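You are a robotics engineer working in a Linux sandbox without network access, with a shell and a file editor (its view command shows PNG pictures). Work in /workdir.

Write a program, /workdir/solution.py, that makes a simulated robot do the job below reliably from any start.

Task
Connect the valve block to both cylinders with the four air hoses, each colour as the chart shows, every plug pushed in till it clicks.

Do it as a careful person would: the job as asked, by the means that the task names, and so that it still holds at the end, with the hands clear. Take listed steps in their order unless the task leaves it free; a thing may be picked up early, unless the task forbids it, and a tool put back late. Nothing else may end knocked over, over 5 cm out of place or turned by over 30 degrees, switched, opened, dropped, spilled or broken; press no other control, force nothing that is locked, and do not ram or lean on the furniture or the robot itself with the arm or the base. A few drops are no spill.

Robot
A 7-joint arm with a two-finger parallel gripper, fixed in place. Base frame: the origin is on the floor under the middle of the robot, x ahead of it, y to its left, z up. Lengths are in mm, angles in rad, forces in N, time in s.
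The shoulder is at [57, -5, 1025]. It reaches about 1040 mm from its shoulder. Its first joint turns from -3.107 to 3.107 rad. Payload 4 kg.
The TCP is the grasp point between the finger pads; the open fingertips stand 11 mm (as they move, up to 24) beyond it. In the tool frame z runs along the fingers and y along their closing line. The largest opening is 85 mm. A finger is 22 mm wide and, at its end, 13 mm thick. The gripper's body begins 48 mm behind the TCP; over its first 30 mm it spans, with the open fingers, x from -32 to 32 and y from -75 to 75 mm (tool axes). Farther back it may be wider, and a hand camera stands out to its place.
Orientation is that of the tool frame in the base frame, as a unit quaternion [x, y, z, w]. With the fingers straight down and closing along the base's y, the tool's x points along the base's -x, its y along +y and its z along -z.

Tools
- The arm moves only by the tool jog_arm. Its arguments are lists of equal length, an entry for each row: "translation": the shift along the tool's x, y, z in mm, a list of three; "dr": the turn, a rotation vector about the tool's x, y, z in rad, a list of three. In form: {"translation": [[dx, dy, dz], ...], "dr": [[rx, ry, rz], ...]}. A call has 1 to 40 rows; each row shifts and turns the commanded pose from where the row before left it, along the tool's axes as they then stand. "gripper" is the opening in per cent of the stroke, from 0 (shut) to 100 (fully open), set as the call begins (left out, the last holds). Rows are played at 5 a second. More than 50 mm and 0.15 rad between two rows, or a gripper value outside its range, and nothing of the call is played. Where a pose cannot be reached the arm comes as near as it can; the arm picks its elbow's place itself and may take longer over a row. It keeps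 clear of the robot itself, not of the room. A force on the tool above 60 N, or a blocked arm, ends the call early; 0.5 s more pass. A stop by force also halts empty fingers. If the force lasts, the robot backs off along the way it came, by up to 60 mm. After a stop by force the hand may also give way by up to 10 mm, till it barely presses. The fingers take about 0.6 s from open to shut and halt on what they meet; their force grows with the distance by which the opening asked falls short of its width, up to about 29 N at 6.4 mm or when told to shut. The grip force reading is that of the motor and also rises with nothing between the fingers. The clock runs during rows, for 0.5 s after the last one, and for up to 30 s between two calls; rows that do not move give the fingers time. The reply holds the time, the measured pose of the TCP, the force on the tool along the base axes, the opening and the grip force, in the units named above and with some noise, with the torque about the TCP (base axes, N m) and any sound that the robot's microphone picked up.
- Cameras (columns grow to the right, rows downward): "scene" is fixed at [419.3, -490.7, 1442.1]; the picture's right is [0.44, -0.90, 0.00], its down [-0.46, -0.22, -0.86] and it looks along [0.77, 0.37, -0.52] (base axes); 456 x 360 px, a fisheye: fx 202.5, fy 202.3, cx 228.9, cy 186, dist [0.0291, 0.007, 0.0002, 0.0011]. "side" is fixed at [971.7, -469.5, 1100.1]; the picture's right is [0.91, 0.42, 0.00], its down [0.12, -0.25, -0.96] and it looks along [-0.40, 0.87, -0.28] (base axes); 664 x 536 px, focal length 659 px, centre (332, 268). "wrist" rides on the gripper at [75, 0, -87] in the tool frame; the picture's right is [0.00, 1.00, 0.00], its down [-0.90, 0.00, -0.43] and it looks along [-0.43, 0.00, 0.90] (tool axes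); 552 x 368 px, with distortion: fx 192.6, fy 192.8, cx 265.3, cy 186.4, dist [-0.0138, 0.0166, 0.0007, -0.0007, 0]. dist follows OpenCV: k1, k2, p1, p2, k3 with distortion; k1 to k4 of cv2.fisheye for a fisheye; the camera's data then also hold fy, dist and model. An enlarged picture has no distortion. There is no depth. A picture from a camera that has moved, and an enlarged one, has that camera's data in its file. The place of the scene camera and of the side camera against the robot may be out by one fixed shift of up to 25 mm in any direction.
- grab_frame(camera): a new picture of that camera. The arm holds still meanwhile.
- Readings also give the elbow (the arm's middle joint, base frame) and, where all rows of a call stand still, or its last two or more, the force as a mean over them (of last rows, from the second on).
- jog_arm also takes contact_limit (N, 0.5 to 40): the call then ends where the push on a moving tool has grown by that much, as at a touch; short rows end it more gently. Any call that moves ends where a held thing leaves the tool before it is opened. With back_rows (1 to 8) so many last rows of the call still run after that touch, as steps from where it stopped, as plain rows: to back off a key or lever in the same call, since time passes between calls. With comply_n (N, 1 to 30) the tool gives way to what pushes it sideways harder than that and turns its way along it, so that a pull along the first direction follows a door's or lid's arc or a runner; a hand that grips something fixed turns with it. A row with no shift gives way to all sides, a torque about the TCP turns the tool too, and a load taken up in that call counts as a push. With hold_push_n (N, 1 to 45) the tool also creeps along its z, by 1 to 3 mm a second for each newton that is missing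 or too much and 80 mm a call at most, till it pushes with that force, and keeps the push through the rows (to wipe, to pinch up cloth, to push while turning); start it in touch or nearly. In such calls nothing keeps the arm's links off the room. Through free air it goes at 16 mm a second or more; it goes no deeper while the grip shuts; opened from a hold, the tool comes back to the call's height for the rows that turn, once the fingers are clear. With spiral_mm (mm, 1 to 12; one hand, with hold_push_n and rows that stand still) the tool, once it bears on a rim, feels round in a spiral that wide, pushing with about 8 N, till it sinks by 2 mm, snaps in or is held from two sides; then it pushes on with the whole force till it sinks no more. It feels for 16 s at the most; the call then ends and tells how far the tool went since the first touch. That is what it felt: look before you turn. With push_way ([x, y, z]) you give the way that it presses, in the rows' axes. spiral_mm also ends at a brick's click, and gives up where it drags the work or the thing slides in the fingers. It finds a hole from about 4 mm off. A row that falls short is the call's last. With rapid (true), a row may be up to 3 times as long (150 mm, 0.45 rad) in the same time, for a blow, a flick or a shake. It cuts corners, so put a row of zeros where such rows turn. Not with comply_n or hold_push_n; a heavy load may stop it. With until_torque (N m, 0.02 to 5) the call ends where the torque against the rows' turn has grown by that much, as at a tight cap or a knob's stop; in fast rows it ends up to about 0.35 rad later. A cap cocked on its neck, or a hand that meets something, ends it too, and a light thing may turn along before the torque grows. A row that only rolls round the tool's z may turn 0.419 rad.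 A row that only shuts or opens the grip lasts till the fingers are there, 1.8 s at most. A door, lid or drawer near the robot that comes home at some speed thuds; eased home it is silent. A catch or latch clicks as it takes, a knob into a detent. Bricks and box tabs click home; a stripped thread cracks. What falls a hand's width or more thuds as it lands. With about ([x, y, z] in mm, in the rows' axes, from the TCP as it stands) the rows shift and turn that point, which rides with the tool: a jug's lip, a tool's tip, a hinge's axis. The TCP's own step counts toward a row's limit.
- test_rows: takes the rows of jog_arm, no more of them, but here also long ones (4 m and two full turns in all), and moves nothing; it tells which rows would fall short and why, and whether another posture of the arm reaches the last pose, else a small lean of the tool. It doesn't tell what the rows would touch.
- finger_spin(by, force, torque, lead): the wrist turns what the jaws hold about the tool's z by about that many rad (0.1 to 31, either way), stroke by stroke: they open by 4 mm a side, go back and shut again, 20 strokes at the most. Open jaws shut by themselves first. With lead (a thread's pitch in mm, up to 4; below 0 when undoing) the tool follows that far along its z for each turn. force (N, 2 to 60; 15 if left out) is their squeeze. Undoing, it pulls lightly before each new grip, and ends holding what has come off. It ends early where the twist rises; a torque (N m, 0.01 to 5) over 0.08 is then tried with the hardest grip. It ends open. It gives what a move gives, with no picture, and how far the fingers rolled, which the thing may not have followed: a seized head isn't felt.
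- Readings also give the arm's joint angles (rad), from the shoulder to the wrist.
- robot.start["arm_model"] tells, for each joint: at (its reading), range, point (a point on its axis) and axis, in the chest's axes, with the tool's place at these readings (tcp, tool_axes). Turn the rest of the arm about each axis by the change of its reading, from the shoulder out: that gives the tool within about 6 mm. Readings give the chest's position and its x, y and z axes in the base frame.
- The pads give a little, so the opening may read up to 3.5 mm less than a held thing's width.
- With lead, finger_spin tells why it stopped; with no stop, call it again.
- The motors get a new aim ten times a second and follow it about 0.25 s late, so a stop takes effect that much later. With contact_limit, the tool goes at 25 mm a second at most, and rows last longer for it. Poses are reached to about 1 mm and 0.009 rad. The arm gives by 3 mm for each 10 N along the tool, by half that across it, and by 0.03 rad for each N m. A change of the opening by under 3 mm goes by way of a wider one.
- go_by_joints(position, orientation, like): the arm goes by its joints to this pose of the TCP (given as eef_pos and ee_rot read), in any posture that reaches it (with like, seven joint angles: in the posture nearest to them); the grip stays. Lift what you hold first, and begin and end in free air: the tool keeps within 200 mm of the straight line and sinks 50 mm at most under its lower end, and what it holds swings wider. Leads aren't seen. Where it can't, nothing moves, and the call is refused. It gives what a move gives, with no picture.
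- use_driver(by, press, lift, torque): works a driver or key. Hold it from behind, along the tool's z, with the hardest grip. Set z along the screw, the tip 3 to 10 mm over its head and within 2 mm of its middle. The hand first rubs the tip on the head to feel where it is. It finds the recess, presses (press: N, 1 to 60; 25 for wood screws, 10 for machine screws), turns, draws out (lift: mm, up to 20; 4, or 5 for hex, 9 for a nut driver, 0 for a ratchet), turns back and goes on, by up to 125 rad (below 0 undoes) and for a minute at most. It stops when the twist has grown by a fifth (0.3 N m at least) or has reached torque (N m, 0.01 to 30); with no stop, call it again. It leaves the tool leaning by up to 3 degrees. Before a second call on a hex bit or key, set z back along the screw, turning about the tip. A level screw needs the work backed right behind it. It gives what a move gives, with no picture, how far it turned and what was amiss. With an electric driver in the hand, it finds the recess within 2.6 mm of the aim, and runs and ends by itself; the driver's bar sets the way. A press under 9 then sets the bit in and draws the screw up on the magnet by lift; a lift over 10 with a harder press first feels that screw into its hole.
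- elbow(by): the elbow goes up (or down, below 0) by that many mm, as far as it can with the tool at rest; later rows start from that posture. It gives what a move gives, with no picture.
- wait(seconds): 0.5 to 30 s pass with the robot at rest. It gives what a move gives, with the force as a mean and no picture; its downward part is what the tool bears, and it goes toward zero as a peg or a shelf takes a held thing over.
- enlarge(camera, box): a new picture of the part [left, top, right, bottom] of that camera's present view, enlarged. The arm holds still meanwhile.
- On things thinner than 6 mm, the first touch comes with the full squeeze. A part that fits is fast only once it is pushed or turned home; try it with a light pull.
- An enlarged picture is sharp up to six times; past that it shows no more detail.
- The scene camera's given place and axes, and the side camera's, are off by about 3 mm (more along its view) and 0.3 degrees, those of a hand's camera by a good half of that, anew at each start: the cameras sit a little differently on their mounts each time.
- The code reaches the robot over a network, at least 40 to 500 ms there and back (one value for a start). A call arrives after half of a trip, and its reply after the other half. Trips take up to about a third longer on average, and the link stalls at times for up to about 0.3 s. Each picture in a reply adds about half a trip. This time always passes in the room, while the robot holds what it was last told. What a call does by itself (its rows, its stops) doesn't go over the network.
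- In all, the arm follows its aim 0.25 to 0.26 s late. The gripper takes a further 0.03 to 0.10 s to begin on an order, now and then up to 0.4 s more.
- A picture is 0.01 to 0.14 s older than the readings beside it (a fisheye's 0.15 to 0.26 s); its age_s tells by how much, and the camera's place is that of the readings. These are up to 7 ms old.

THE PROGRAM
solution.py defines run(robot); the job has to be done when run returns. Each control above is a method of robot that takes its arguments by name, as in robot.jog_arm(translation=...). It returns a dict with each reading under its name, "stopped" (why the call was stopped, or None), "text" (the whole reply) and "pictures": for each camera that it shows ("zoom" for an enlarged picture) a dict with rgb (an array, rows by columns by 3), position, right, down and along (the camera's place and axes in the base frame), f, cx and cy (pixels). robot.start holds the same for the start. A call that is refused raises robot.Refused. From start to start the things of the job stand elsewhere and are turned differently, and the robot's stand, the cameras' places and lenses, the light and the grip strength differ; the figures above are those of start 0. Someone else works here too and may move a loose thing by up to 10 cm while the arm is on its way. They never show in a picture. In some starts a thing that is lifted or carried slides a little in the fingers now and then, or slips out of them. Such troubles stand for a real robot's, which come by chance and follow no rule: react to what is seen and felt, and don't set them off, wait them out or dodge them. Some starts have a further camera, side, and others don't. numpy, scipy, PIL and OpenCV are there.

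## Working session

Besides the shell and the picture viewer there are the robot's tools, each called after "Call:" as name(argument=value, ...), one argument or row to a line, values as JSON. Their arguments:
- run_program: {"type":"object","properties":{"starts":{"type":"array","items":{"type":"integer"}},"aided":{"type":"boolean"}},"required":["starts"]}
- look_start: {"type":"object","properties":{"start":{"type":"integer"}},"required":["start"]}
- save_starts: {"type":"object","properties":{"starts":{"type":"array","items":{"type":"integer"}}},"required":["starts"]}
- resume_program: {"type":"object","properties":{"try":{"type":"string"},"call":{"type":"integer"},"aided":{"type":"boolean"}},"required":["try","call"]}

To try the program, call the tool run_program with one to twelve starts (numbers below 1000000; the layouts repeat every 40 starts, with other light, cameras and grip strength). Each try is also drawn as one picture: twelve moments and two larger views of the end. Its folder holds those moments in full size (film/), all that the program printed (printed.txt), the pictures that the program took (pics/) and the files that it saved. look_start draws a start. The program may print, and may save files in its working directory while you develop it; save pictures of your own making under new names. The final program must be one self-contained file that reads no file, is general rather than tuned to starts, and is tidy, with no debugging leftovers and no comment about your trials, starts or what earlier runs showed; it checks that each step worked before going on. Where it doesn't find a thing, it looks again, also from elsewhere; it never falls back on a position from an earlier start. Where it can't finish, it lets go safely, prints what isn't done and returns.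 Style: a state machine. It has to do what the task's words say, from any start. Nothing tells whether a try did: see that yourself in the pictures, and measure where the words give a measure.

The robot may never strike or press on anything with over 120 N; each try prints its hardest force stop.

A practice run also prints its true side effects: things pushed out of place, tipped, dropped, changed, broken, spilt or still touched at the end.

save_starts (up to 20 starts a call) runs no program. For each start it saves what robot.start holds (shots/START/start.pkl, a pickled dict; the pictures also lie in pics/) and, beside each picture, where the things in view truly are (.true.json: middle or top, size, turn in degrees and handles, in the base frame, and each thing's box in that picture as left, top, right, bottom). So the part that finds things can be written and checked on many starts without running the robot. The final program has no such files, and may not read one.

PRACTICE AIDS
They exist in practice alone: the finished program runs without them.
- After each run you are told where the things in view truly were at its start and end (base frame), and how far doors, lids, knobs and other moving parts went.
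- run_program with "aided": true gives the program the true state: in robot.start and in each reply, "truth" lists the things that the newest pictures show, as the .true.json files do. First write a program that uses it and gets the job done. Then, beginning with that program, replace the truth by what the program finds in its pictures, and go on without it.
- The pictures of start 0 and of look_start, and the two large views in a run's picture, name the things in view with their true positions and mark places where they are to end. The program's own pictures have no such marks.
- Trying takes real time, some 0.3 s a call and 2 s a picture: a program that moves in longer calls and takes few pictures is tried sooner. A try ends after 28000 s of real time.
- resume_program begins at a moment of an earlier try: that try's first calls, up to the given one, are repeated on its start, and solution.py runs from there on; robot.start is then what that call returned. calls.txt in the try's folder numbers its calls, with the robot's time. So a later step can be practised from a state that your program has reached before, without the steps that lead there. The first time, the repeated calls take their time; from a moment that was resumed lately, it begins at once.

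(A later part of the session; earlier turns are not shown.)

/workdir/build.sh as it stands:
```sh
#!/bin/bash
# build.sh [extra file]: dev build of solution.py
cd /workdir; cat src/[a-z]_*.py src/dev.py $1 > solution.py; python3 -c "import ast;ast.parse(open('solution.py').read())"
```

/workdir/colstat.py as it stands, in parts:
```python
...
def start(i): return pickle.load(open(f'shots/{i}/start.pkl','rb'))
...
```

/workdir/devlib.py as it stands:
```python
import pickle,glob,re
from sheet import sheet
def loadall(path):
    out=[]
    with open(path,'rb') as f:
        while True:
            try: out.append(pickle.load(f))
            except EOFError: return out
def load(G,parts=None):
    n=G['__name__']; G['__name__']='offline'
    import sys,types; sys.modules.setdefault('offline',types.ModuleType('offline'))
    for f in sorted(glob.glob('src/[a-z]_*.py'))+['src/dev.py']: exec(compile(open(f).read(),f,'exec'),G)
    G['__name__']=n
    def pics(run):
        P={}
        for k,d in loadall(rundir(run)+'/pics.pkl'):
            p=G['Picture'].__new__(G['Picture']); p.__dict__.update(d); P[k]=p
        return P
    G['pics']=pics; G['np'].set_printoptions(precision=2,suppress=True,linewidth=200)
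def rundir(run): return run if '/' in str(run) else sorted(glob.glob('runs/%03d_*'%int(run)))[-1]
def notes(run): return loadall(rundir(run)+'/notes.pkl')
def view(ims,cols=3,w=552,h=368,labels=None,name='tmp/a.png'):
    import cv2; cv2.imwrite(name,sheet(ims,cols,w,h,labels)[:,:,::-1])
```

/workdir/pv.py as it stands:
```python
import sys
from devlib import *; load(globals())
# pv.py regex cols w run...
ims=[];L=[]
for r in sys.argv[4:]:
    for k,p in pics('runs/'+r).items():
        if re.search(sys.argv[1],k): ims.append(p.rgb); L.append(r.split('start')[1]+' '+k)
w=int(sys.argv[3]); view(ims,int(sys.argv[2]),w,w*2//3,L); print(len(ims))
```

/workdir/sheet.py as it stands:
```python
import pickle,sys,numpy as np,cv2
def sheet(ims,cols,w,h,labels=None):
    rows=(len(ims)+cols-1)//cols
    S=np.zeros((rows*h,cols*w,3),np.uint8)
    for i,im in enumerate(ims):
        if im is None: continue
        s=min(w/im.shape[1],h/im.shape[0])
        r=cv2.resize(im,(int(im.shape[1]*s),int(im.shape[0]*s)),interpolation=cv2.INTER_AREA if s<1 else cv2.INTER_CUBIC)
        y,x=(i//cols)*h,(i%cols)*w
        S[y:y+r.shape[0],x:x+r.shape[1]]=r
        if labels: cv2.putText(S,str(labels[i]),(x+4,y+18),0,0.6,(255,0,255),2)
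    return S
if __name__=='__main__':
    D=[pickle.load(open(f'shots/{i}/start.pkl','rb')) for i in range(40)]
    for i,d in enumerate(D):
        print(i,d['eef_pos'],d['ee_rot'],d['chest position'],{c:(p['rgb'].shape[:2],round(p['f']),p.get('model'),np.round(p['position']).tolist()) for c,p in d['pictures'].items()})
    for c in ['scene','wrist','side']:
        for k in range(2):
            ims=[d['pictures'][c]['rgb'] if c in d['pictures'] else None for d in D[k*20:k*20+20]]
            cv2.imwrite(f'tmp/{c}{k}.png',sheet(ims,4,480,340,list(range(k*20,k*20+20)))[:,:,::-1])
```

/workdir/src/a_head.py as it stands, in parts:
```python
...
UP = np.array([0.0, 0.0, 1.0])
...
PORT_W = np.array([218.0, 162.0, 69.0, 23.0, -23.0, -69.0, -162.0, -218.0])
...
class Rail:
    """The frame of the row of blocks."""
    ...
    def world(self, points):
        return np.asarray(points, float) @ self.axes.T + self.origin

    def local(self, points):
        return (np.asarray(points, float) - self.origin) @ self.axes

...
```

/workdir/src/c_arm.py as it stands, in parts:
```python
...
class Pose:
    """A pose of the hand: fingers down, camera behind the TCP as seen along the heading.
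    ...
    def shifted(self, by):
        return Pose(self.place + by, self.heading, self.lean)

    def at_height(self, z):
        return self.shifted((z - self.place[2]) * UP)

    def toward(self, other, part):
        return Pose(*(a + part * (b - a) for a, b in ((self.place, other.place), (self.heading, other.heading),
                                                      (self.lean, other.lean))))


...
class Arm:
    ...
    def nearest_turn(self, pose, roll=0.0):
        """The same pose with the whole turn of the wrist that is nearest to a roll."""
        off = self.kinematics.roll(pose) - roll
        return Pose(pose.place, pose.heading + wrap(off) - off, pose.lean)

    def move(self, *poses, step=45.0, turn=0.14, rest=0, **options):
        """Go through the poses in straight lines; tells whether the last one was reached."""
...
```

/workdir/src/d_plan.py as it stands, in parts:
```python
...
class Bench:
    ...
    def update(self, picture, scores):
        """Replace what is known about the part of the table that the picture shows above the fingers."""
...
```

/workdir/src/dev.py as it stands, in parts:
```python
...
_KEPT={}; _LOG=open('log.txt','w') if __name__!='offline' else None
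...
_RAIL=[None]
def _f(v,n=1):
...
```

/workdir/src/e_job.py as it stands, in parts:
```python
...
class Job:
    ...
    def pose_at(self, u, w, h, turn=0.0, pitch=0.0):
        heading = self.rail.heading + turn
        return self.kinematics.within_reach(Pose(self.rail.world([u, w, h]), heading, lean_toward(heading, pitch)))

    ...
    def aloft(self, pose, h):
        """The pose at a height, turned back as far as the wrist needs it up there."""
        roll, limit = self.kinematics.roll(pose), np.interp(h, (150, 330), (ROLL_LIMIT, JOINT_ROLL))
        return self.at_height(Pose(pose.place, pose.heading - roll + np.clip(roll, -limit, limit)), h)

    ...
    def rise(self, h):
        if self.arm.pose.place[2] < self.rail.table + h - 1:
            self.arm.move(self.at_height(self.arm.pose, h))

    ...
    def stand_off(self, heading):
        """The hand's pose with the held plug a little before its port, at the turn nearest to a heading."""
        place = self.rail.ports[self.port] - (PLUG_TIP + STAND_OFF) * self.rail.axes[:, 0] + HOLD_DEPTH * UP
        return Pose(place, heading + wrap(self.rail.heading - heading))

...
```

```bash
cd /workdir && grep -A8 -m1 '== HOIST' runs/015_start28/log.txt | cut -c1-200; grep '^way' runs/015_start28/log.txt | head -8; grep -A12 '^pull' runs/015_start33/log.txt | grep -E '^seen|^fit' | tail -7 | cut -c1-150;  awk '$1>=359 && /^  /{f=1} f' runs/015_start33/log.txt | head -20 | cut -c1-200; python3 - <<'E'
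from devlib import *; load(globals())
ims=[];L=[]
P=pics('runs/015_start28'); ks=list(P)
for k in [k for k in ks if 'over' in k or 'plug' in k][2:6]: ims.append(P[k].rgb); L.append('28 '+k)
P=pics('runs/015_start33'); ks=list(P)
i=[i for i,k in enumerate(ks) if 'held' in k and i<40][-1]
for k in ks[i+1:i+5]: ims.append(P[k].rgb); L.append('33 '+k)
view(ims,4,480,320,L)
E
```

```text
== HOIST yellow 0
  85 move P([-131.2 224.8 485.0] -204 l0.10)  err[2.0 1.8 -0.6] F[-0.6 0.6 -0.8] gap 14.9 q3 -0.2 q7 -0.90 
  92 move P([-47.0 -164.2 485.0] -51 l0.14)  err[-0.6 0.3 0.2] F[-0.0 -0.3 -0.6] gap 14.9 q3 0.1 q7 2.83 
  101 move P([-58.0 218.0 100.0] 0 l0.00)  err[0.0 1.1 -0.6] F[-0.8 -0.3 -0.1] gap 14.9 q3 -0.3 q7 2.56 
== AIM yellow 0
  103 move P([-54.9 218.0 57.0] 0 l0.00)  err[-0.5 1.1 -0.7] F[-0.2 -0.1 -0.5] gap 14.9 q3 -0.2 q7 2.55 
pic 014_held
held [2.5 -1.2 16.2] [-99.9 -0.3 -3.9] 0.17
  106 move P([-54.9 219.3 56.6] 0 l0.04)  err[-0.6 0.8 -0.0] F[-0.2 0.1 -0.1] gap 14.9 q3 -0.2 q7 2.57 
way (2.04 yellow yellow([-63.9 195.6 7.5] h150 s0 m0.08) 0) 1.50 0.30 1.00
way (2.04 yellow yellow([-63.9 195.6 7.5] h150 s0 m0.08) 4) 1.50 0.00 -1.00
way (2.80 yellow yellow([-43.7 241.5 7.5] h150 s0 m0.10) 0) 1.50 0.30 -1.00
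way (2.20 yellow yellow([-43.7 241.5 7.5] h150 s0 m0.10) 4) 1.50 0.00 1.00
way (3.82 blue blue([-27.0 398.1 7.5] h142 s0 m0.14) 3) 1.90 1.92 1.00
way (2.40 blue blue([-27.0 398.1 7.5] h142 s0 m0.14) 7) 1.90 0.20 -1.00
way (5.87 blue blue([2.7 437.4 7.5] h150 s0 m0.18) 3) 1.90 1.92 -1.00
way (3.85 blue blue([2.7 437.4 7.5] h150 s0 m0.18) 7) 1.90 0.20 1.00
seen (yellow([-165.0 -1.3 7.5] h-68 s0 m0.13) red([-30.8 -215.7 7.5] h-165 s0 m0.12) red([-44.5 -170.2 7.5] h-165 s0 m0.14) green([-101.0 -371.0 7.5] 
seen (red([-30.7 -215.0 7.5] h-158 s0 m0.16) red([-44.3 -167.3 7.5] h-158 s0 m0.16) green([-91.0 -418.6 7.5] h-165 s0 m0.11) green([-99.6 -369.8 7.5] 
seen (green([-89.5 -419.2 7.5] h-173 s0 m0.10) green([-102.4 -370.5 7.5] h-165 s0 m0.14) blue([-161.3 435.3 7.5] h-173 s0 m0.15) blue([-154.6 386.1 7.
seen (yellow([-117.3 175.6 7.5] h-135 s0 m0.51) green([-137.9 -277.4 7.5] h-60 s0 m0.16) blue([-153.8 386.1 7.5] h-173 s0 m0.11) blue([-160.9 435.4 7.
seen (yellow([-122.7 170.7 7.5] h-135 s0 m0.60) red([-117.6 183.1 7.5] h37 s0 m0.58) blue([-161.8 435.6 7.5] h-173 s0 m0.19) blue([-154.5 386.7 7.5] h
seen (yellow([-122.7 170.7 7.5] h-135 s0 m0.60) red([-117.6 183.1 7.5] h37 s0 m0.58) blue([-103.9 -222.1 7.5] h-53 s0 m0.10))
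  359 move P([-14.4 69.4 100.7] 0 l0.04)  err[-0.7 -0.7 1.7] F[0.6 0.1 0.0] gap 25.8 q3 -0.8 q7 2.33 
== CHOOSE red 2
  360 move P([-14.4 69.4 200.0] 0 l0.04)  err[-0.8 -0.7 2.1] F[-0.1 -0.8 0.7] gap 25.8 q3 -0.8 q7 2.39 
  363 move P([-40.0 285.0 280.0] 4 l0.00)  err[0.7 0.9 2.5] F[-0.2 -0.2 -0.9] gap 25.8 q3 -0.8 q7 2.27 
  372 jump P([-40.0 285.0 280.0] -180 l0.00)  err[0.1 0.1 -0.1] F[-0.1 0.1 -0.3] gap 25.8 q3 -0.0 q7 -0.73 
  374 move P([-40.0 285.0 280.0] -180 l0.00) {'gripper': 100} err[0.1 0.1 -0.2] F[-0.2 -0.3 -0.0] gap 85.6 q3 -0.0 q7 -0.73 
pic 028_over
seen (green([-89.5 -419.2 7.5] h-173 s0 m0.10) green([-102.4 -370.5 7.5] h-165 s0 m0.14) blue([-161.3 435.3 7.5] h-173 s0 m0.15) blue([-154.6 386.1 7.5] h-173 s0 m0.17))
  378 move P([-40.0 -0.0 280.0] -180 l0.00) {'gripper': 100} err[-0.1 0.7 1.5] F[-0.1 -1.1 -0.1] gap 85.6 q3 0.0 q7 -0.25 
pic 029_over
seen (green([-89.5 -419.2 7.5] h-173 s0 m0.10) green([-102.4 -370.5 7.5] h-165 s0 m0.14) blue([-161.3 435.3 7.5] h-173 s0 m0.15) blue([-154.6 386.1 7.5] h-173 s0 m0.17))
  380 move P([-110.0 0.0 280.0] -180 l0.00) {'gripper': 100} err[-0.7 1.1 0.1] F[-0.5 0.1 0.1] gap 85.6 q3 -0.0 q7 -0.30 
pic 030_over
seen (green([-89.5 -419.2 7.5] h-173 s0 m0.10) green([-102.4 -370.5 7.5] h-165 s0 m0.14) blue([-161.3 435.3 7.5] h-173 s0 m0.15) blue([-154.6 386.1 7.5] h-173 s0 m0.17))
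  384 move P([-40.0 330.0 280.0] -180 l0.00) {'gripper': 100} err[-0.4 0.2 -2.0] F[0.0 0.3 0.3] gap 85.6 q3 -0.0 q7 -0.77 
pic 031_over
seen (green([-89.5 -419.2 7.5] h-173 s0 m0.10) green([-102.4 -370.5 7.5] h-165 s0 m0.14) blue([-153.6 387.9 7.5] h-165 s0 m0.19) blue([-161.8 436.8 7.5] h-165 s0 m0.21))
  386 move P([-110.0 330.0 280.0] -180 l0.00) {'gripper': 100} err[0.3 0.7 -0.9] F[-0.5 0.1 -0.1] gap 85.6 q3 -0.0 q7 -0.86 
pic 032_over
seen (yellow([-122.4 170.3 7.5] h-135 s0 m0.61) red([-117.4 182.6 7.5] h37 s0 m0.55) green([-89.5 -419.2 7.5] h-173 s0 m0.10) green([-102.4 -370.5 7.5] h-165 s0 m0.14) blue([-160.9 435.2 7.5] h-173 s0
```

View /workdir/tmp/a.png

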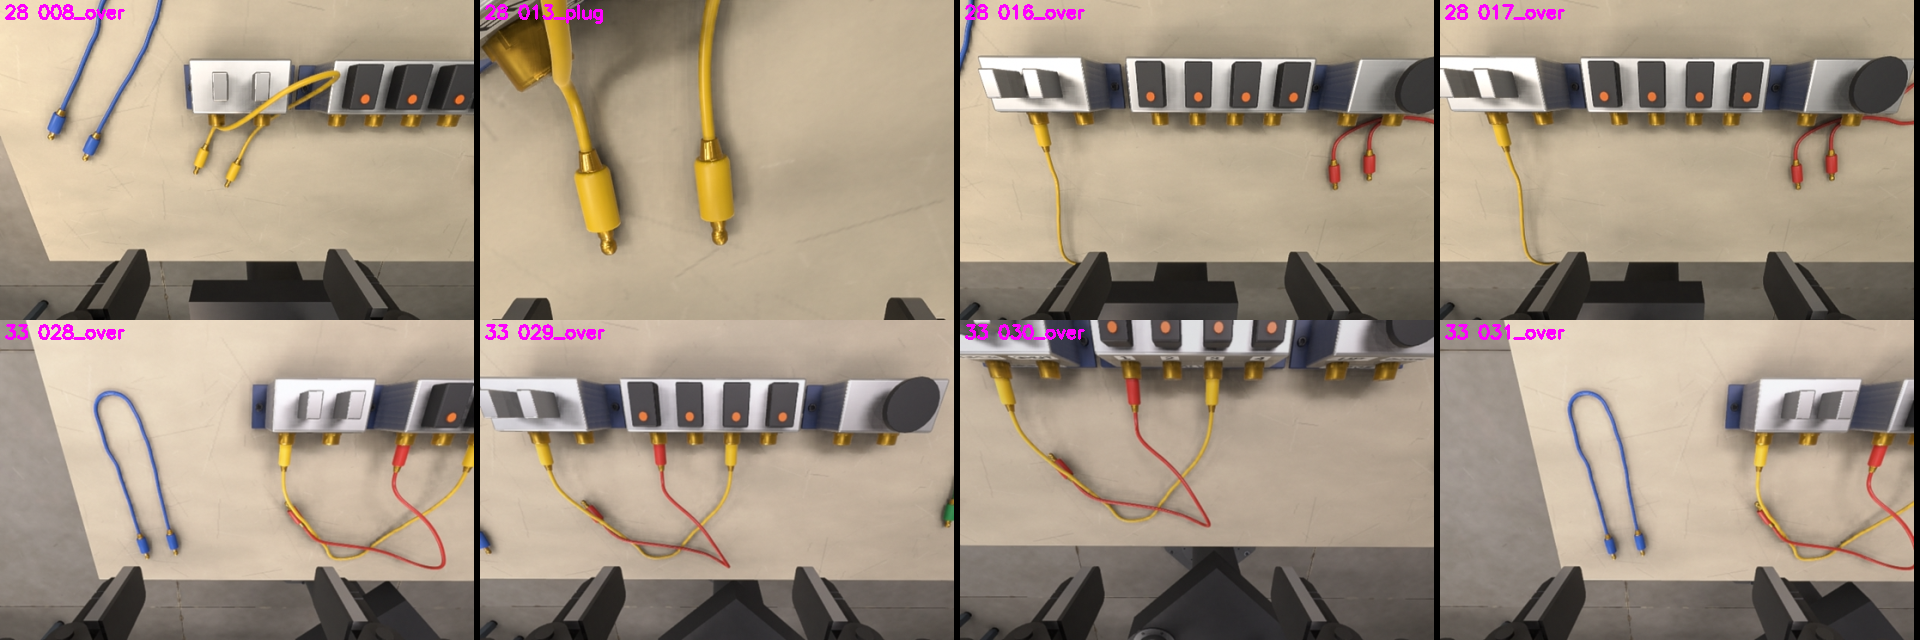

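```bash
cd /workdir && sed -n 38,46p runs/015_start28/calls.txt; cat exp.py | head -50; ls shots/28/pics; cat src/sheet.py sheet.py 2>/dev/null | head -20
```

```text
38 103.0 s jog_arm
39 103.3 s enlarge
40 105.9 s jog_arm
41 106.2 s enlarge
42 108.8 s jog_arm
43 110.2 s jog_arm
44 111.6 s jog_arm
45 113.1 s jog_arm
46 115.7 s jog_arm
def tell(job,tag):
    arm=job.arm; out=[]; T={}
    for cam in ('wrist','scene'):
        r=arm.robot.grab_frame(camera=cam)
        for t in r.get('truth') or []: T[(t['name'],tuple(t['centre']))]=t
        if cam=='scene': _pk.dump(('%03d_%s'%(len(_KEPT),tag),dict(rgb=r['pictures'][cam]['rgb'])),open('pics.pkl','ab')); _KEPT[len(_KEPT)]=1
    tcp=job.rail.local(arm.tcp)
    for t in T.values():
        if t['name']==job.colour+' plug' and np.linalg.norm(job.rail.local(t['centre'])-tcp)>35:
            p=job.rail.local(t['centre']); out.append('B%s rel%s tilt %s yaw %s'%(_f(p,0),_f(p-tcp,0),t.get('tilt'),t.get('yaw')))
    trace('T',tag,arm.pose,*out)
def carry(self):
    arm=self.arm; start=arm.pose; goal=self.goal()
    goal.heading = start.heading + self.swing + wrap(goal.heading - start.heading - self.swing)
    for h in (120,200,250,300,350,400,450):
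        arm.move(self.kinematics.within_reach(start.at_height(self.rail.table+h)),step=20,rest=4); tell(self,'h%d'%h)
    p=Pose(self.rail.world([-90,self.side*300,450]),goal.heading)
    arm.move(self.kinematics.within_reach(p),step=15,turn=0.1); tell(self,'turned'); tell(self,'turned2'); arm.robot.wait(seconds=2); tell(self,'turned3')
    for h,w in ((400,300),(350,290),(300,240),(250,170),(200,110),(150,60),(100,30),(58,23)):
        arm.move(Pose(self.rail.world([-90 if h>100 else -58,self.side*w,h]),goal.heading),step=15,rest=2); tell(self,'d%d'%h)
    return State.DONE
Job.carry=carry
Job.read_chart=lambda self:(self.wiring.update({"yellow": (0, 4), "red": (1, 2), "green": (5, 6), "blue": (3, 7)}),State.CHOOSE)[1]
000_scene.json
000_scene.png
000_scene.true.json
000_side.json
000_side.png
000_side.true.json
000_wrist.json
000_wrist.png
000_wrist.true.json
import pickle,sys,numpy as np,cv2
def sheet(ims,cols,w,h,labels=None):
    rows=(len(ims)+cols-1)//cols
    S=np.zeros((rows*h,cols*w,3),np.uint8)
    for i,im in enumerate(ims):
        if im is None: continue
        s=min(w/im.shape[1],h/im.shape[0])
        r=cv2.resize(im,(int(im.shape[1]*s),int(im.shape[0]*s)),interpolation=cv2.INTER_AREA if s<1 else cv2.INTER_CUBIC)
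        y,x=(i//cols)*h,(i%cols)*w
        S[y:y+r.shape[0],x:x+r.shape[1]]=r
        if labels: cv2.putText(S,str(labels[i]),(x+4,y+18),0,0.6,(255,0,255),2)
    return S
if __name__=='__main__':
    D=[pickle.load(open(f'shots/{i}/start.pkl','rb')) for i in range(40)]
    for i,d in enumerate(D):
        print(i,d['eef_pos'],d['ee_rot'],d['chest position'],{c:(p['rgb'].shape[:2],round(p['f']),p.get('model'),np.round(p['position']).tolist()) for c,p in d['pictures'].items()})
    for c in ['scene','wrist','side']:
        for k in range(2):
            ims=[d['pictures'][c]['rgb'] if c in d['pictures'] else None for d in D[k*20:k*20+20]]
            cv2.imwrite(f'tmp/{c}{k}.png',sheet(ims,4,480,340,list(range(k*20,k*20+20)))[:,:,::-1])
```

```bash
cd /workdir && sed -n 33,37p runs/015_start28/calls.txt; python3 - <<'E'
from devlib import *; load(globals())
o,h,c,t=dict(notes('runs/015_start28'))['rail']
open('exp2.py','w').write('''
def run(robot):
    st=dict(robot.start)
    st['arm_model']=%r
    st['pictures']=robot.grab_frame(camera='wrist')['pictures']
    robot.start.update(st)
    job=Job(robot); arm=job.arm; job.rail=rail=Rail(%r,%r); _RAIL[0]=rail; job.port=0; job.colour='yellow'
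    over=arm.pose; goal=job.stand_off(over.heading); over=Pose(over.place,over.heading)
    def tell():
        r=robot.grab_frame(camera='side'); _pk.dump(('%%03d_s'%%len(_KEPT),dict(rgb=r['pictures']['side']['rgb'])),open('pics.pkl','ab')); _KEPT[len(_KEPT)]=1
        print(_f(arm.pose),[_f(rail.local(t['centre']),0) for t in r['truth'] if t['name']=='yellow plug'])
    tell()
    for angle in np.linspace(0,np.pi/2,8):
        arm.move(job.aloft(over.toward(goal,np.sin(angle)),100+340*np.cos(angle)),step=18); tell()
    arm.move(goal,step=15); tell()
'''%(pickle.load(open('shots/28/start.pkl','rb'))['arm_model'],o.tolist(),float(h)))
E
./build.sh exp2.py
```

```text
33 77.8 s jog_arm
34 79.4 s jog_arm
35 85.0 s jog_arm
36 92.5 s jog_arm
37 101.0 s jog_arm
```

Call:
resume_program(
  try="015_start28",
  call=35,
  aided=true,
)

```text
start 28: the program ran to its end; ended at 103 s after 20 calls; force stops 0; side effects: yellow lead b is still touched; picture: runs/016_start28/film.png
truly, at the start (base frame, mm): red air hose middle [507.0, -339.0, 743.0]; red plug middle [426.0, -253.0, 747.0], turned -73.0 degrees; red plug middle [441.0, -300.0, 747.0], turned -73.0 degrees; blue air hose middle [585.0, 274.0, 743.0]; blue plug middle [496.0, 370.0, 747.0], turned -126.0 degrees; blue plug middle [467.0, 330.0, 747.0], turned -126.0 degrees; yellow air hose middle [514.0, 90.0, 800.0]; yellow plug middle [449.0, 175.0, 747.0], turned -114.0 degrees; yellow plug middle [428.0, 129.0, 747.0], turned -114.0 degrees; green air hose middle [625.0, -513.0, 743.0]; green plug middle [498.0, -481.0, 747.0], turned -93.0 degrees; green plug middle [496.0, -531.0, 747.0], turned -93.0 degrees
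truly, at the end (base frame, mm): red air hose middle [507.0, -339.0, 743.0]; red plug middle [426.0, -253.0, 747.0], turned -73.0 degrees; red plug middle [441.0, -300.0, 747.0], turned -73.0 degrees; blue air hose middle [585.0, 274.0, 743.0]; blue plug middle [496.0, 370.0, 747.0], turned -126.0 degrees; blue plug middle [467.0, 330.0, 747.0], turned -126.0 degrees; yellow air hose middle [321.0, 150.0, 750.0]; yellow plug middle [408.0, 70.0, 749.0], turned 130.0 degrees; yellow plug middle [447.0, 144.0, 783.0], turned 90.0 degrees; green air hose middle [625.0, -513.0, 743.0]; green plug middle [498.0, -481.0, 747.0], turned -93.0 degrees; green plug middle [496.0, -531.0, 747.0], turned -93.0 degrees
P([-129.0 226.4 483.8] -204 l0.10) ['[-49 160 65]', '[-133 230 468]']
P([-129.0 226.4 440.0] -204 l0.00) ['[-52 174 20]', '[-135 228 426]']
P([-113.2 224.5 431.5] -239 l0.00) ['[-62 144 19]', '[-119 228 417]']
P([-98.2 222.8 406.3] -272 l0.00) ['[-65 145 20]', '[-100 227 392]']
P([-84.8 221.2 365.8] -301 l0.00) ['[-82 137 16]', '[-84 224 351]']
P([-73.5 219.8 312.0] -325 l0.00) ['[-87 139 10]', '[-70 221 296]']
P([-65.0 218.8 247.5] -345 l0.00) ['[-89 142 8]', '[-61 219 232]']
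P([-59.8 218.2 175.7] -356 l0.00) ['[-89 141 8]', '[-54 217 162]']
P([-58.0 218.0 100.0] -360 l0.00) ['[-92 141 9]', '[-54 216 85]']
P([-58.0 218.0 57.5] -360 l0.00) ['[-92 141 9]', '[-53 215 43]']
```

Call:
resume_program(
  try="015_start28",
  call=36,
  aided=true,
)

```text
start 28: the program ran to its end; ended at 111 s after 20 calls; force stops 0; side effects: yellow lead b is still touched; picture: runs/017_start28/film.png
truly, at the start (base frame, mm): red air hose middle [507.0, -339.0, 743.0]; red plug middle [426.0, -253.0, 747.0], turned -73.0 degrees; red plug middle [441.0, -300.0, 747.0], turned -73.0 degrees; blue air hose middle [585.0, 274.0, 743.0]; blue plug middle [496.0, 370.0, 747.0], turned -126.0 degrees; blue plug middle [467.0, 330.0, 747.0], turned -126.0 degrees; yellow air hose middle [514.0, 90.0, 800.0]; yellow plug middle [449.0, 175.0, 747.0], turned -114.0 degrees; yellow plug middle [428.0, 129.0, 747.0], turned -114.0 degrees; green air hose middle [625.0, -513.0, 743.0]; green plug middle [498.0, -481.0, 747.0], turned -93.0 degrees; green plug middle [496.0, -531.0, 747.0], turned -93.0 degrees
truly, at the end (base frame, mm): red air hose middle [507.0, -339.0, 743.0]; red plug middle [426.0, -253.0, 747.0], turned -73.0 degrees; red plug middle [441.0, -300.0, 747.0], turned -73.0 degrees; blue air hose middle [585.0, 274.0, 743.0]; blue plug middle [496.0, 370.0, 747.0], turned -126.0 degrees; blue plug middle [467.0, 330.0, 747.0], turned -126.0 degrees; yellow air hose middle [309.0, 127.0, 748.0]; yellow plug middle [331.0, -17.0, 749.0], turned 123.0 degrees; yellow plug middle [448.0, 146.0, 781.0], turned 90.0 degrees; green air hose middle [625.0, -513.0, 743.0]; green plug middle [498.0, -481.0, 747.0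], turned -93.0 degrees; green plug middle [496.0, -531.0, 747.0], turned -93.0 degrees
P([-47.6 -164.1 485.6] -51 l0.14) ['[-90 -68 59]', '[-42 -170 470]']
P([-47.6 -164.1 440.0] -51 l0.04) ['[-98 -75 19]', '[-44 -170 424]']
P([-49.9 -79.0 431.5] -41 l0.00) ['[-128 13 19]', '[-46 -83 415]']
P([-52.1 1.7 406.3] -30 l0.00) ['[-134 13 15]', '[-47 -3 389]']
P([-54.1 74.2 365.8] -19 l0.00) ['[-125 21 19]', '[-48 70 348]']
P([-55.7 134.6 312.0] -11 l0.00) ['[-170 50 10]', '[-48 132 294]']
P([-57.0 180.2 247.5] -5 l0.00) ['[-171 54 8]', '[-50 178 231]']
P([-57.7 208.4 175.7] -1 l0.00) ['[-173 55 8]', '[-53 207 157]']
P([-58.0 218.0 100.0] -0 l0.00) ['[-169 55 9]', '[-52 215 84]']
P([-58.0 218.0 57.5] -0 l0.00) ['[-169 55 9]', '[-52 217 41]']
```

```bash
cd /workdir && python3 pv.py _s 5 380 017_start28
```

```text
10
```

View /workdir/tmp/a.png

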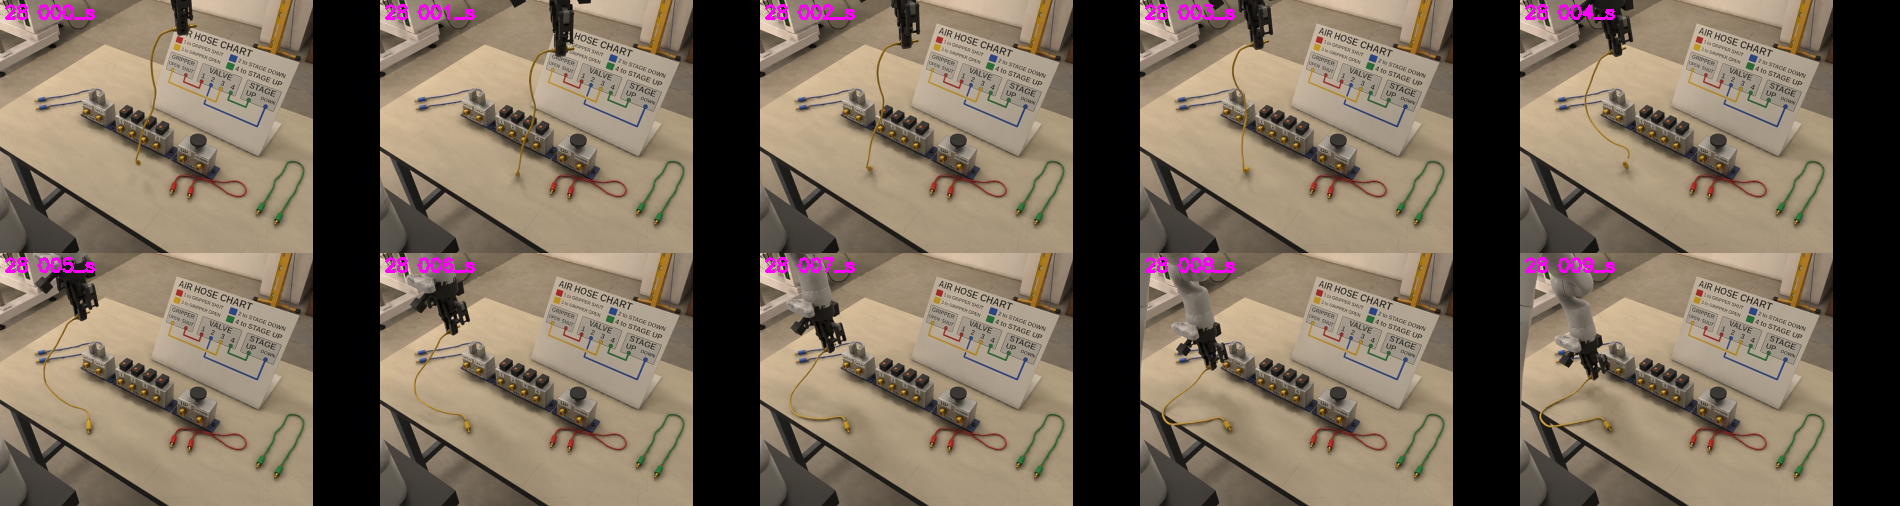

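```bash
cd /workdir && python3 - <<'E'
s=open('exp2.py').read()
a=s.index("    def tell():")
s=s[:a]+'''    def tell(pic=False):
        r=robot.grab_frame(camera='side')
        if pic: _pk.dump(('%03d_s'%len(_KEPT),dict(rgb=r['pictures']['side']['rgb'])),open('pics.pkl','ab')); _KEPT[len(_KEPT)]=1
        return [_f(rail.local(t['centre']),0)+str(t.get('yaw')) for t in r['truth'] if t['name']=='yellow plug' and np.linalg.norm(t['centre']-arm.tcp)>35]
    for side,port in ((-1,0),(1,6)):
      job.port=port
      for bulge,dist in ((0,400),(0.5,400),(1,400),(0,330),(0.5,330)):
        w=PORT_W[port]
        along=arm.nearest_turn(job.pose_at(-85,w+side*(dist-90),485,-side*np.pi/2))
        low=Pose(rail.world([-85,w,100]),along.heading)
        job.rise(300)
        arm.move(job.aloft(Pose(rail.world([-85,w+side*100,0]),along.heading),485),job.aloft(along,485),step=25,rest=8)
        a=tell()
        path=[job.at_height(along.toward(low,(1-bulge)*t+bulge*np.sin(t*np.pi/2)),100+340*((1-bulge)*(1-t)+bulge*np.cos(t*np.pi/2))) for t in np.linspace(0,1,7)]
        arm.move(*path,step=18)
        b=tell()
        arm.move(job.stand_off(low.heading+side*np.pi/2).shifted(20*UP),job.stand_off(low.heading+side*np.pi/2),step=15,turn=0.1)
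        print(side,w+side*dist,bulge,dist,a,b,tell(True))
'''
open('exp2.py','w').write(s)
E
./build.sh exp2.py
```

```text
(no output)
```

Call:
resume_program(
  try="015_start28",
  call=36,
  aided=true,
)

```text
start 28: the program ran to its end; ended at 313 s after 72 calls; force stops 0; side effects: yellow lead b is still touched; picture: runs/018_start28/film.png
truly, at the start (base frame, mm): red air hose middle [507.0, -339.0, 743.0]; red plug middle [426.0, -253.0, 747.0], turned -73.0 degrees; red plug middle [441.0, -300.0, 747.0], turned -73.0 degrees; blue air hose middle [585.0, 274.0, 743.0]; blue plug middle [496.0, 370.0, 747.0], turned -126.0 degrees; blue plug middle [467.0, 330.0, 747.0], turned -126.0 degrees; yellow air hose middle [514.0, 90.0, 800.0]; yellow plug middle [449.0, 175.0, 747.0], turned -114.0 degrees; yellow plug middle [428.0, 129.0, 747.0], turned -114.0 degrees; green air hose middle [625.0, -513.0, 743.0]; green plug middle [498.0, -481.0, 747.0], turned -93.0 degrees; green plug middle [496.0, -531.0, 747.0], turned -93.0 degrees
truly, at the end (base frame, mm): red air hose middle [499.0, -382.0, 743.0]; red plug middle [454.0, -276.0, 748.0], turned -92.0 degrees; red plug middle [450.0, -333.0, 748.0], turned -81.0 degrees; blue air hose middle [585.0, 274.0, 743.0]; blue plug middle [496.0, 370.0, 747.0], turned -126.0 degrees; blue plug middle [467.0, 330.0, 747.0], turned -126.0 degrees; yellow air hose middle [443.0, -247.0, 753.0]; yellow plug middle [442.0, -91.0, 750.0], turned -17.0 degrees; yellow plug middle [448.0, -232.0, 781.0], turned 82.0 degrees; green air hose middle [625.0, -513.0, 743.0]; green plug middle [498.0, -481.0, 748.0], turned -93.0 degrees; green plug middle [496.0, -531.0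, 747.0], turned -93.0 degrees; hose chart middle [783.0, -202.0, 873.0], turned -93.0 degrees
-1 -182.0 0 400 ['[-92 -210 67]-123.0'] ['[-97 -202 10]169.0'] ['[-127 -1 9]115.0']
-1 -182.0 0.5 400 ['[-93 -141 59]-124.0'] ['[-95 -149 9]78.0'] ['[-109 -37 9]106.0']
-1 -182.0 1 400 ['[-88 -126 58]-123.0'] ['[-91 -115 9]77.0'] ['[-107 -37 9]106.0']
-1 -112.0 0 330 ['[-115 -150 68]-127.0'] ['[-89 -136 9]81.0'] ['[-107 -37 9]106.0']
-1 -112.0 0.5 330 ['[-110 -138 66]-125.0'] ['[-92 -99 9]77.0'] ['[-108 -35 9]105.0']
1 238.0 0 400 ['[-66 162 22]83.0'] ['[-76 142 10]-167.0'] ['[-133 164 9]-147.0']
1 238.0 0.5 400 ['[-68 122 22]79.0'] ['[-68 125 10]-167.0'] ['[-89 136 10]-168.0']
1 238.0 1 400 ['[-66 84 32]72.0'] ['[-79 40 10]-156.0'] ['[-80 41 10]-164.0']
1 168.0 0 330 ['[-72 45 38]41.0'] ['[-92 30 10]-174.0'] ['[-45 -16 10]-19.0']
1 168.0 0.5 330 ['[-93 56 44]46.0'] ['[-103 19 10]-167.0'] ['[-58 -20 10]-17.0']
```

```bash
cd /workdir && python3 pv.py _s 5 380 018_start28
```

```text
10
```

View /workdir/tmp/a.png

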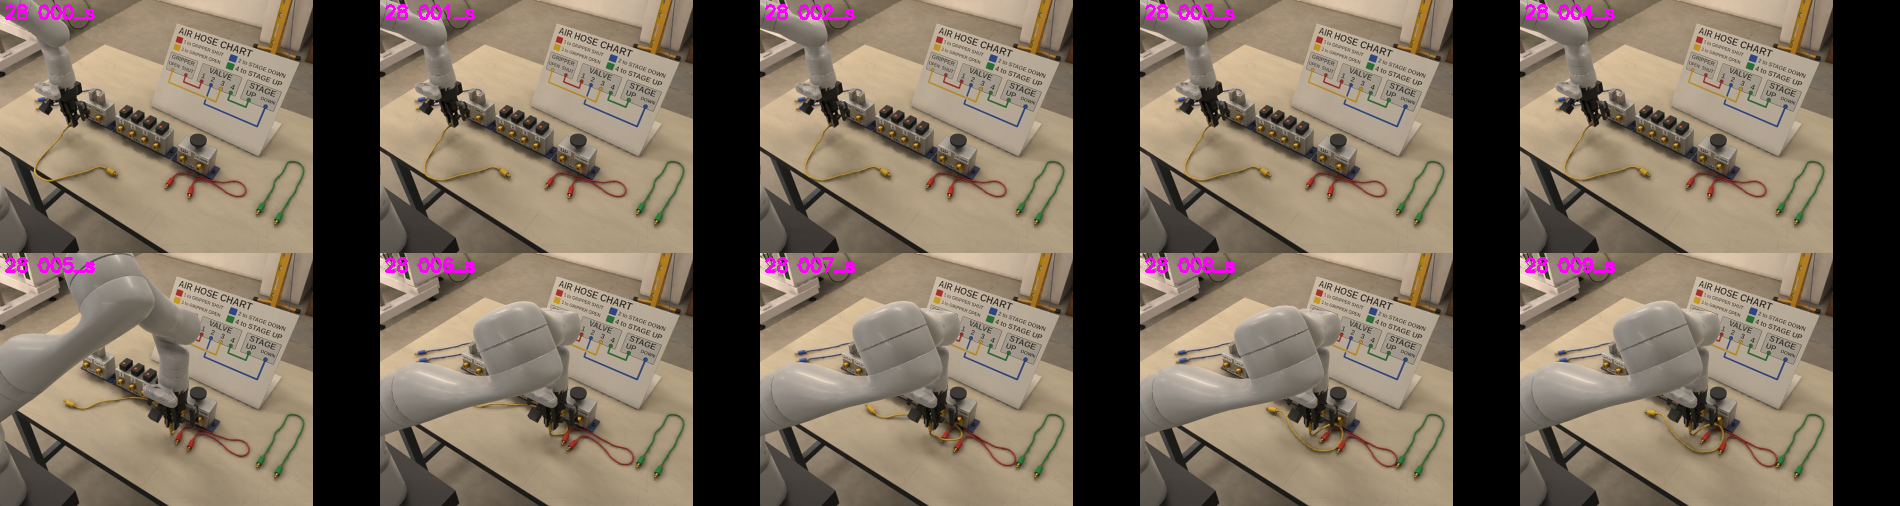

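```bash
cd /workdir && grep -B13 -A1 'MISS 19' runs/015_start7/log.txt | cut -c1-210;  grep -B9 -A22 'MISS 2' runs/015_start18/log.txt | cut -c1-170 | grep -v '^==\|^pic'; python3 pv.py rim 4 420 015_start{0,7,12,18} 014_start{13,20,4}
```

```text
pic 042_held
held [2.3 -0.6 16.2] [-99.9 -0.3 5.3] 0.24
bore 7 0.89 -0.05 0.34
  550 move P([-34.4 -217.3 57.0] 0 l0.05)  err[-2.3 -0.7 -1.5] F[0.2 0.2 -0.1] gap 14.9 q3 -0.9 q7 2.95 
  552 move P([-32.2 -218.4 58.5] 0 l0.05)  err[-1.7 -0.6 -1.2] F[0.1 -0.2 -0.2] gap 14.9 q3 -0.9 q7 2.96 
  553 move P([-32.8 -218.1 58.2] 0 l0.05)  err[-1.1 -0.4 -0.8] F[-0.2 0.2 -0.4] gap 14.9 q3 -0.9 q7 2.96 
  554 move P([-33.3 -217.8 57.8] 0 l0.05)  err[-0.5 -0.3 -0.4] F[-0.0 -0.0 -0.3] gap 14.9 q3 -0.9 q7 2.96 
== PUSH blue 7
  557 move P([-20.9 -217.8 57.8] 0 l0.05) {'contact_limit': 10} err[-1.9 -1.3 -0.5] F[-7.2 1.8 4.1] gap 14.9 q3 -0.9 q7 2.97 
depth 7.23
  559 move P([-6.9 -217.8 57.8] 0 l0.05) {'contact_limit': 20} err[-7.1 -6.7 -2.8] F[-19.9 4.0 4.2] gap 14.9 q3 -0.9 q7 2.99 
  560 move P([-2.9 -217.8 57.8] 0 l0.05) {'contact_limit': 20} err[-7.7 -7.3 -3.6] F[-19.9 3.5 3.1] gap 14.9 q3 -0.9 q7 2.99 
  562 move P([1.1 -217.8 57.8] 0 l0.05) {'contact_limit': 20} err[-8.6 -7.9 -3.9] F[-19.2 3.4 2.0] gap 14.9 q3 -0.9 q7 2.99 
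MISS 19.40 [-19.2 3.4 2.0] False
pic 043_rim
held [0.9 0.0 14.5] [-99.9 -0.4 3.9] 0.26
bore 7 0.89 0.17 0.21
  648 move P([-35.6 -217.7 55.2] 0 l0.04)  err[-1.1 0.4 0.4] F[0.3 -0.2 -0.4] gap 14.8 q3 -0.8 q7 2.94 
  649 move P([-35.2 -218.8 54.8] 0 l0.04)  err[-0.5 -0.1 -0.5] F[-0.1 0.3 -0.4] gap 14.8 q3 -0.8 q7 2.94 
  651 move P([-35.2 -218.0 55.7] 0 l0.04)  err[0.0 0.5 1.0] F[-0.2 0.3 0.0] gap 14.8 q3 -0.8 q7 2.94 
  652 move P([-36.0 -218.1 54.2] 0 l0.04)  err[-0.9 0.1 0.6] F[0.4 -0.2 -0.2] gap 14.8 q3 -0.8 q7 2.94 
  654 move P([-22.1 -218.1 54.2] 0 l0.04) {'contact_limit': 10} err[-5.5 -4.8 0.4] F[-1.3 -0.4 1.6] gap 14.8 q3 -0.8 q7 2.95 stopped in row 7: the force on the tool chang
depth 2.18
MISS 2.18 [-1.3 -0.4 1.6] False
  656 move P([-28.9 -218.1 54.2] 0 l0.04)  err[0.2 0.2 0.6] F[-1.7 2.4 3.5] gap 14.8 q3 -0.8 q7 2.95 
  658 move P([-57.1 -218.1 54.2] 0 l0.04) {'contact_limit': 16} err[1.3 -1.1 -0.4] F[-0.3 -0.4 0.5] gap 14.8 q3 -0.8 q7 2.93 
  660 move P([-57.7 -217.9 55.1] 0 l0.04)  err[0.3 -0.3 -0.6] F[-0.2 0.1 -0.2] gap 14.8 q3 -0.8 q7 2.92 
held [0.2 -0.1 15.1] [-100.0 -0.6 2.0] 0.24
bore 7 0.89 0.03 0.53
  662 move P([-35.9 -217.7 57.4] 0 l0.02)  err[1.1 0.1 -1.2] F[-0.1 0.0 -0.3] gap 14.8 q3 -0.8 q7 2.94 
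  664 move P([-36.7 -217.0 58.6] 0 l0.02)  err[1.0 0.3 -1.0] F[-0.1 -0.0 -0.3] gap 14.8 q3 -0.8 q7 2.94 
  666 move P([-23.9 -217.0 58.6] 0 l0.02) {'contact_limit': 10} err[-1.0 -2.1 -1.8] F[-4.5 -0.1 -2.0] gap 14.8 q3 -0.8 q7 2.96 
depth 5.78
  669 move P([-9.9 -217.0 58.6] 0 l0.02) {'contact_limit': 20} err[-4.6 -5.7 -1.8] F[-13.2 0.7 0.6] gap 14.8 q3 -0.8 q7 2.97 heard: snap
  671 move P([-22.8 -217.0 58.6] 0 l0.02)  err[4.0 3.0 -2.5] F[9.0 -2.3 -7.2] gap 14.8 q3 -0.8 q7 2.95 
pull 14.59 14.17 8.95 True
  672 move P([-18.8 -217.0 58.6] 0 l0.02)  err[1.3 0.2 -2.4] F[1.4 -1.0 -4.8] gap 14.8 q3 -0.8 q7 2.96 
  674 move P([-18.8 -217.0 58.6] 0 l0.02) {'gripper': 30.352941176470587} err[1.3 0.2 -2.4] F[-0.3 -0.0 -0.1] gap 26.5 q3 -0.8 q7 2.96 
  675 move P([-18.8 -217.0 103.6] 0 l0.02)  err[0.1 -1.3 0.8] F[0.9 0.2 0.3] gap 26.5 q3 -0.8 q7 3.00 
8
```

View /workdir/tmp/a.png

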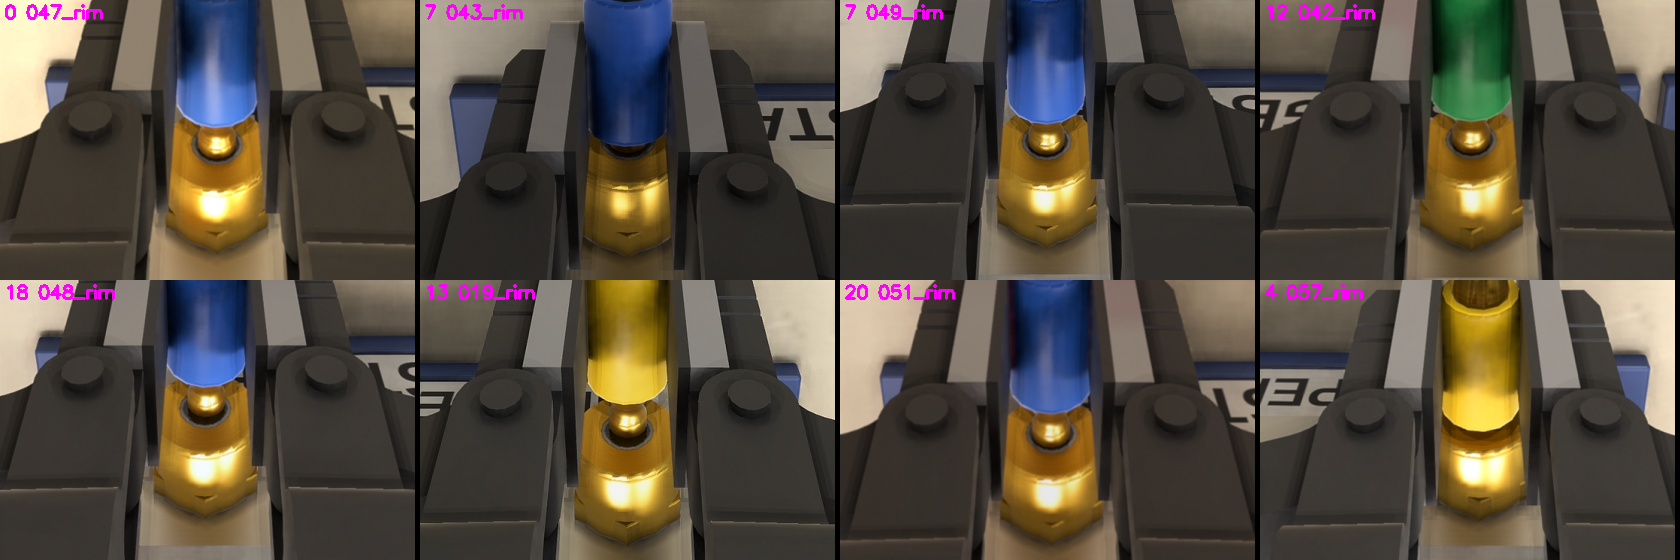

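```bash
cd /workdir && cat > pst.py <<'E'
import sys,re,glob,numpy as np
R=[]
V=lambda k,x:[float(v) for v in re.search(k+r'\[(.*?)\]',x).group(1).split()]
for r in [d for a in sys.argv[1:] for d in sorted(glob.glob('runs/'+a+'*'))]:
    L=open(r+'/log.txt').read().split('\n')
    for i,l in enumerate(L):
        if l.startswith('== PUSH') and L[i+2].startswith('depth'):
            hl=[x for x in L[max(0,i-12):i] if x.startswith('held')]
            if not hl or any(x.startswith('MISS') for x in L[max(0,i-16):i]): continue
            held=V('held ',hl[-1]); pitch=float(hl[-1].split('[')[2].split()[2].rstrip(']'))
            e0=V('err',L[i-1]); e1=V('err',L[i+1]); F1=V('F',L[i+1]); d=float(L[i+2].split()[1])
            sn=[x for x in L[i+1:i+12] if 'snap' in x]
            F2=V('F',sn[0]) if sn else [np.nan]*3; e2=V('err',sn[0]) if sn else [np.nan]*3
            R.append(['yrgb'.index(l.split()[2][0]),int(l.split()[3]),*held,pitch,d,*F1,e1[2]-e0[2],*F2,e2[2]-e0[2]])
R=np.array(R); np.set_printoptions(precision=1,suppress=True,linewidth=200)
N='col port x y z pitch d Fu1 Fw1 Fz1 dz1 Fu2 Fw2 Fz2 dz2'; print(len(R),N)
print(np.nanmean(R,0)); print(np.nanstd(R,0))
for p in range(8): print(np.nanmean(R[R[:,1]==p],0),(R[R[:,1]==p][:,6]<3).sum())
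ok=R[:,6]>3
A=np.column_stack([np.ones(ok.sum()),R[ok,2],R[ok,4]-17,R[ok,5],R[ok,10]]); c=np.linalg.lstsq(A,R[ok,9],rcond=None)[0]; print('Fz1 ~ 1,x,z,pitch,dz',c.round(2).tolist(),np.std(R[ok,9]-A@c))
print(R[~ok][:,:7])
E
python3 pst.py 014 015
```

```text
144 col port x y z pitch d Fu1 Fw1 Fz1 dz1 Fu2 Fw2 Fz2 dz2
[  1.5   3.5  -0.3  -0.1  17.2  -1.4   6.8  -3.6   0.1   0.3  -0.4 -14.5  -0.1   3.9  -0.4]
[1.1 2.3 1.4 0.8 1.6 5.6 1.3 1.  1.  1.6 0.7 2.8 1.8 1.9 0.8]
[  0.    0.   -0.1  -0.1  17.1  -2.    6.4  -3.6  -0.2  -0.3  -0.5 -13.3  -1.6   3.1  -0.5] 1
[  1.    1.   -0.5  -0.1  17.7  -1.8   7.2  -3.7  -0.    0.4  -0.5 -15.   -1.6   4.4  -0.5] 0
[  1.    2.   -0.4  -0.1  17.8  -2.3   7.3  -3.6  -0.1  -0.7  -0.5 -15.   -0.9   2.8  -0.6] 0
[  3.    3.   -0.3  -0.1  16.7  -2.6   6.8  -3.7   0.    0.9  -0.3 -14.2  -0.1   3.9  -0.3] 0
[  0.    4.   -0.8   0.   17.9  -2.4   7.   -3.6  -0.1  -0.   -0.6 -13.9  -0.1   3.2  -0.6] 0
[  2.    5.   -0.1  -0.2  17.1  -2.2   7.1  -3.3  -0.1   0.8  -0.2 -14.4   0.5   4.8  -0. ] 0
[  2.    6.   -0.5  -0.1  17.5  -2.9   6.7  -3.5   0.3   0.5  -0.2 -14.7   1.1   3.6  -0.3] 1
[  3.    7.    0.4  -0.2  15.6   4.3   5.9  -3.7   0.8   1.2  -0.1 -15.7   2.2   5.2   0.1] 4
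Fz1 ~ 1,x,z,pitch,dz [0.7, 0.08, -0.27, 0.0, 0.83] 1.211441319333049
[[ 0.   0.  -0.8 -0.5 15.9 -2.8  2.3]
 [ 3.   7.   1.3  0.5 16.1  0.6  2.4]
 [ 3.   7.   0.8 -1.2 15.4  6.5  1.1]
 [ 2.   6.  -0.1  0.2 16.1 -2.5  2.9]
 [ 3.   7.   0.9  0.  14.5  3.9  2.2]
 [ 3.   7.  -3.7 -0.7 14.6  0.9  1.6]]
```

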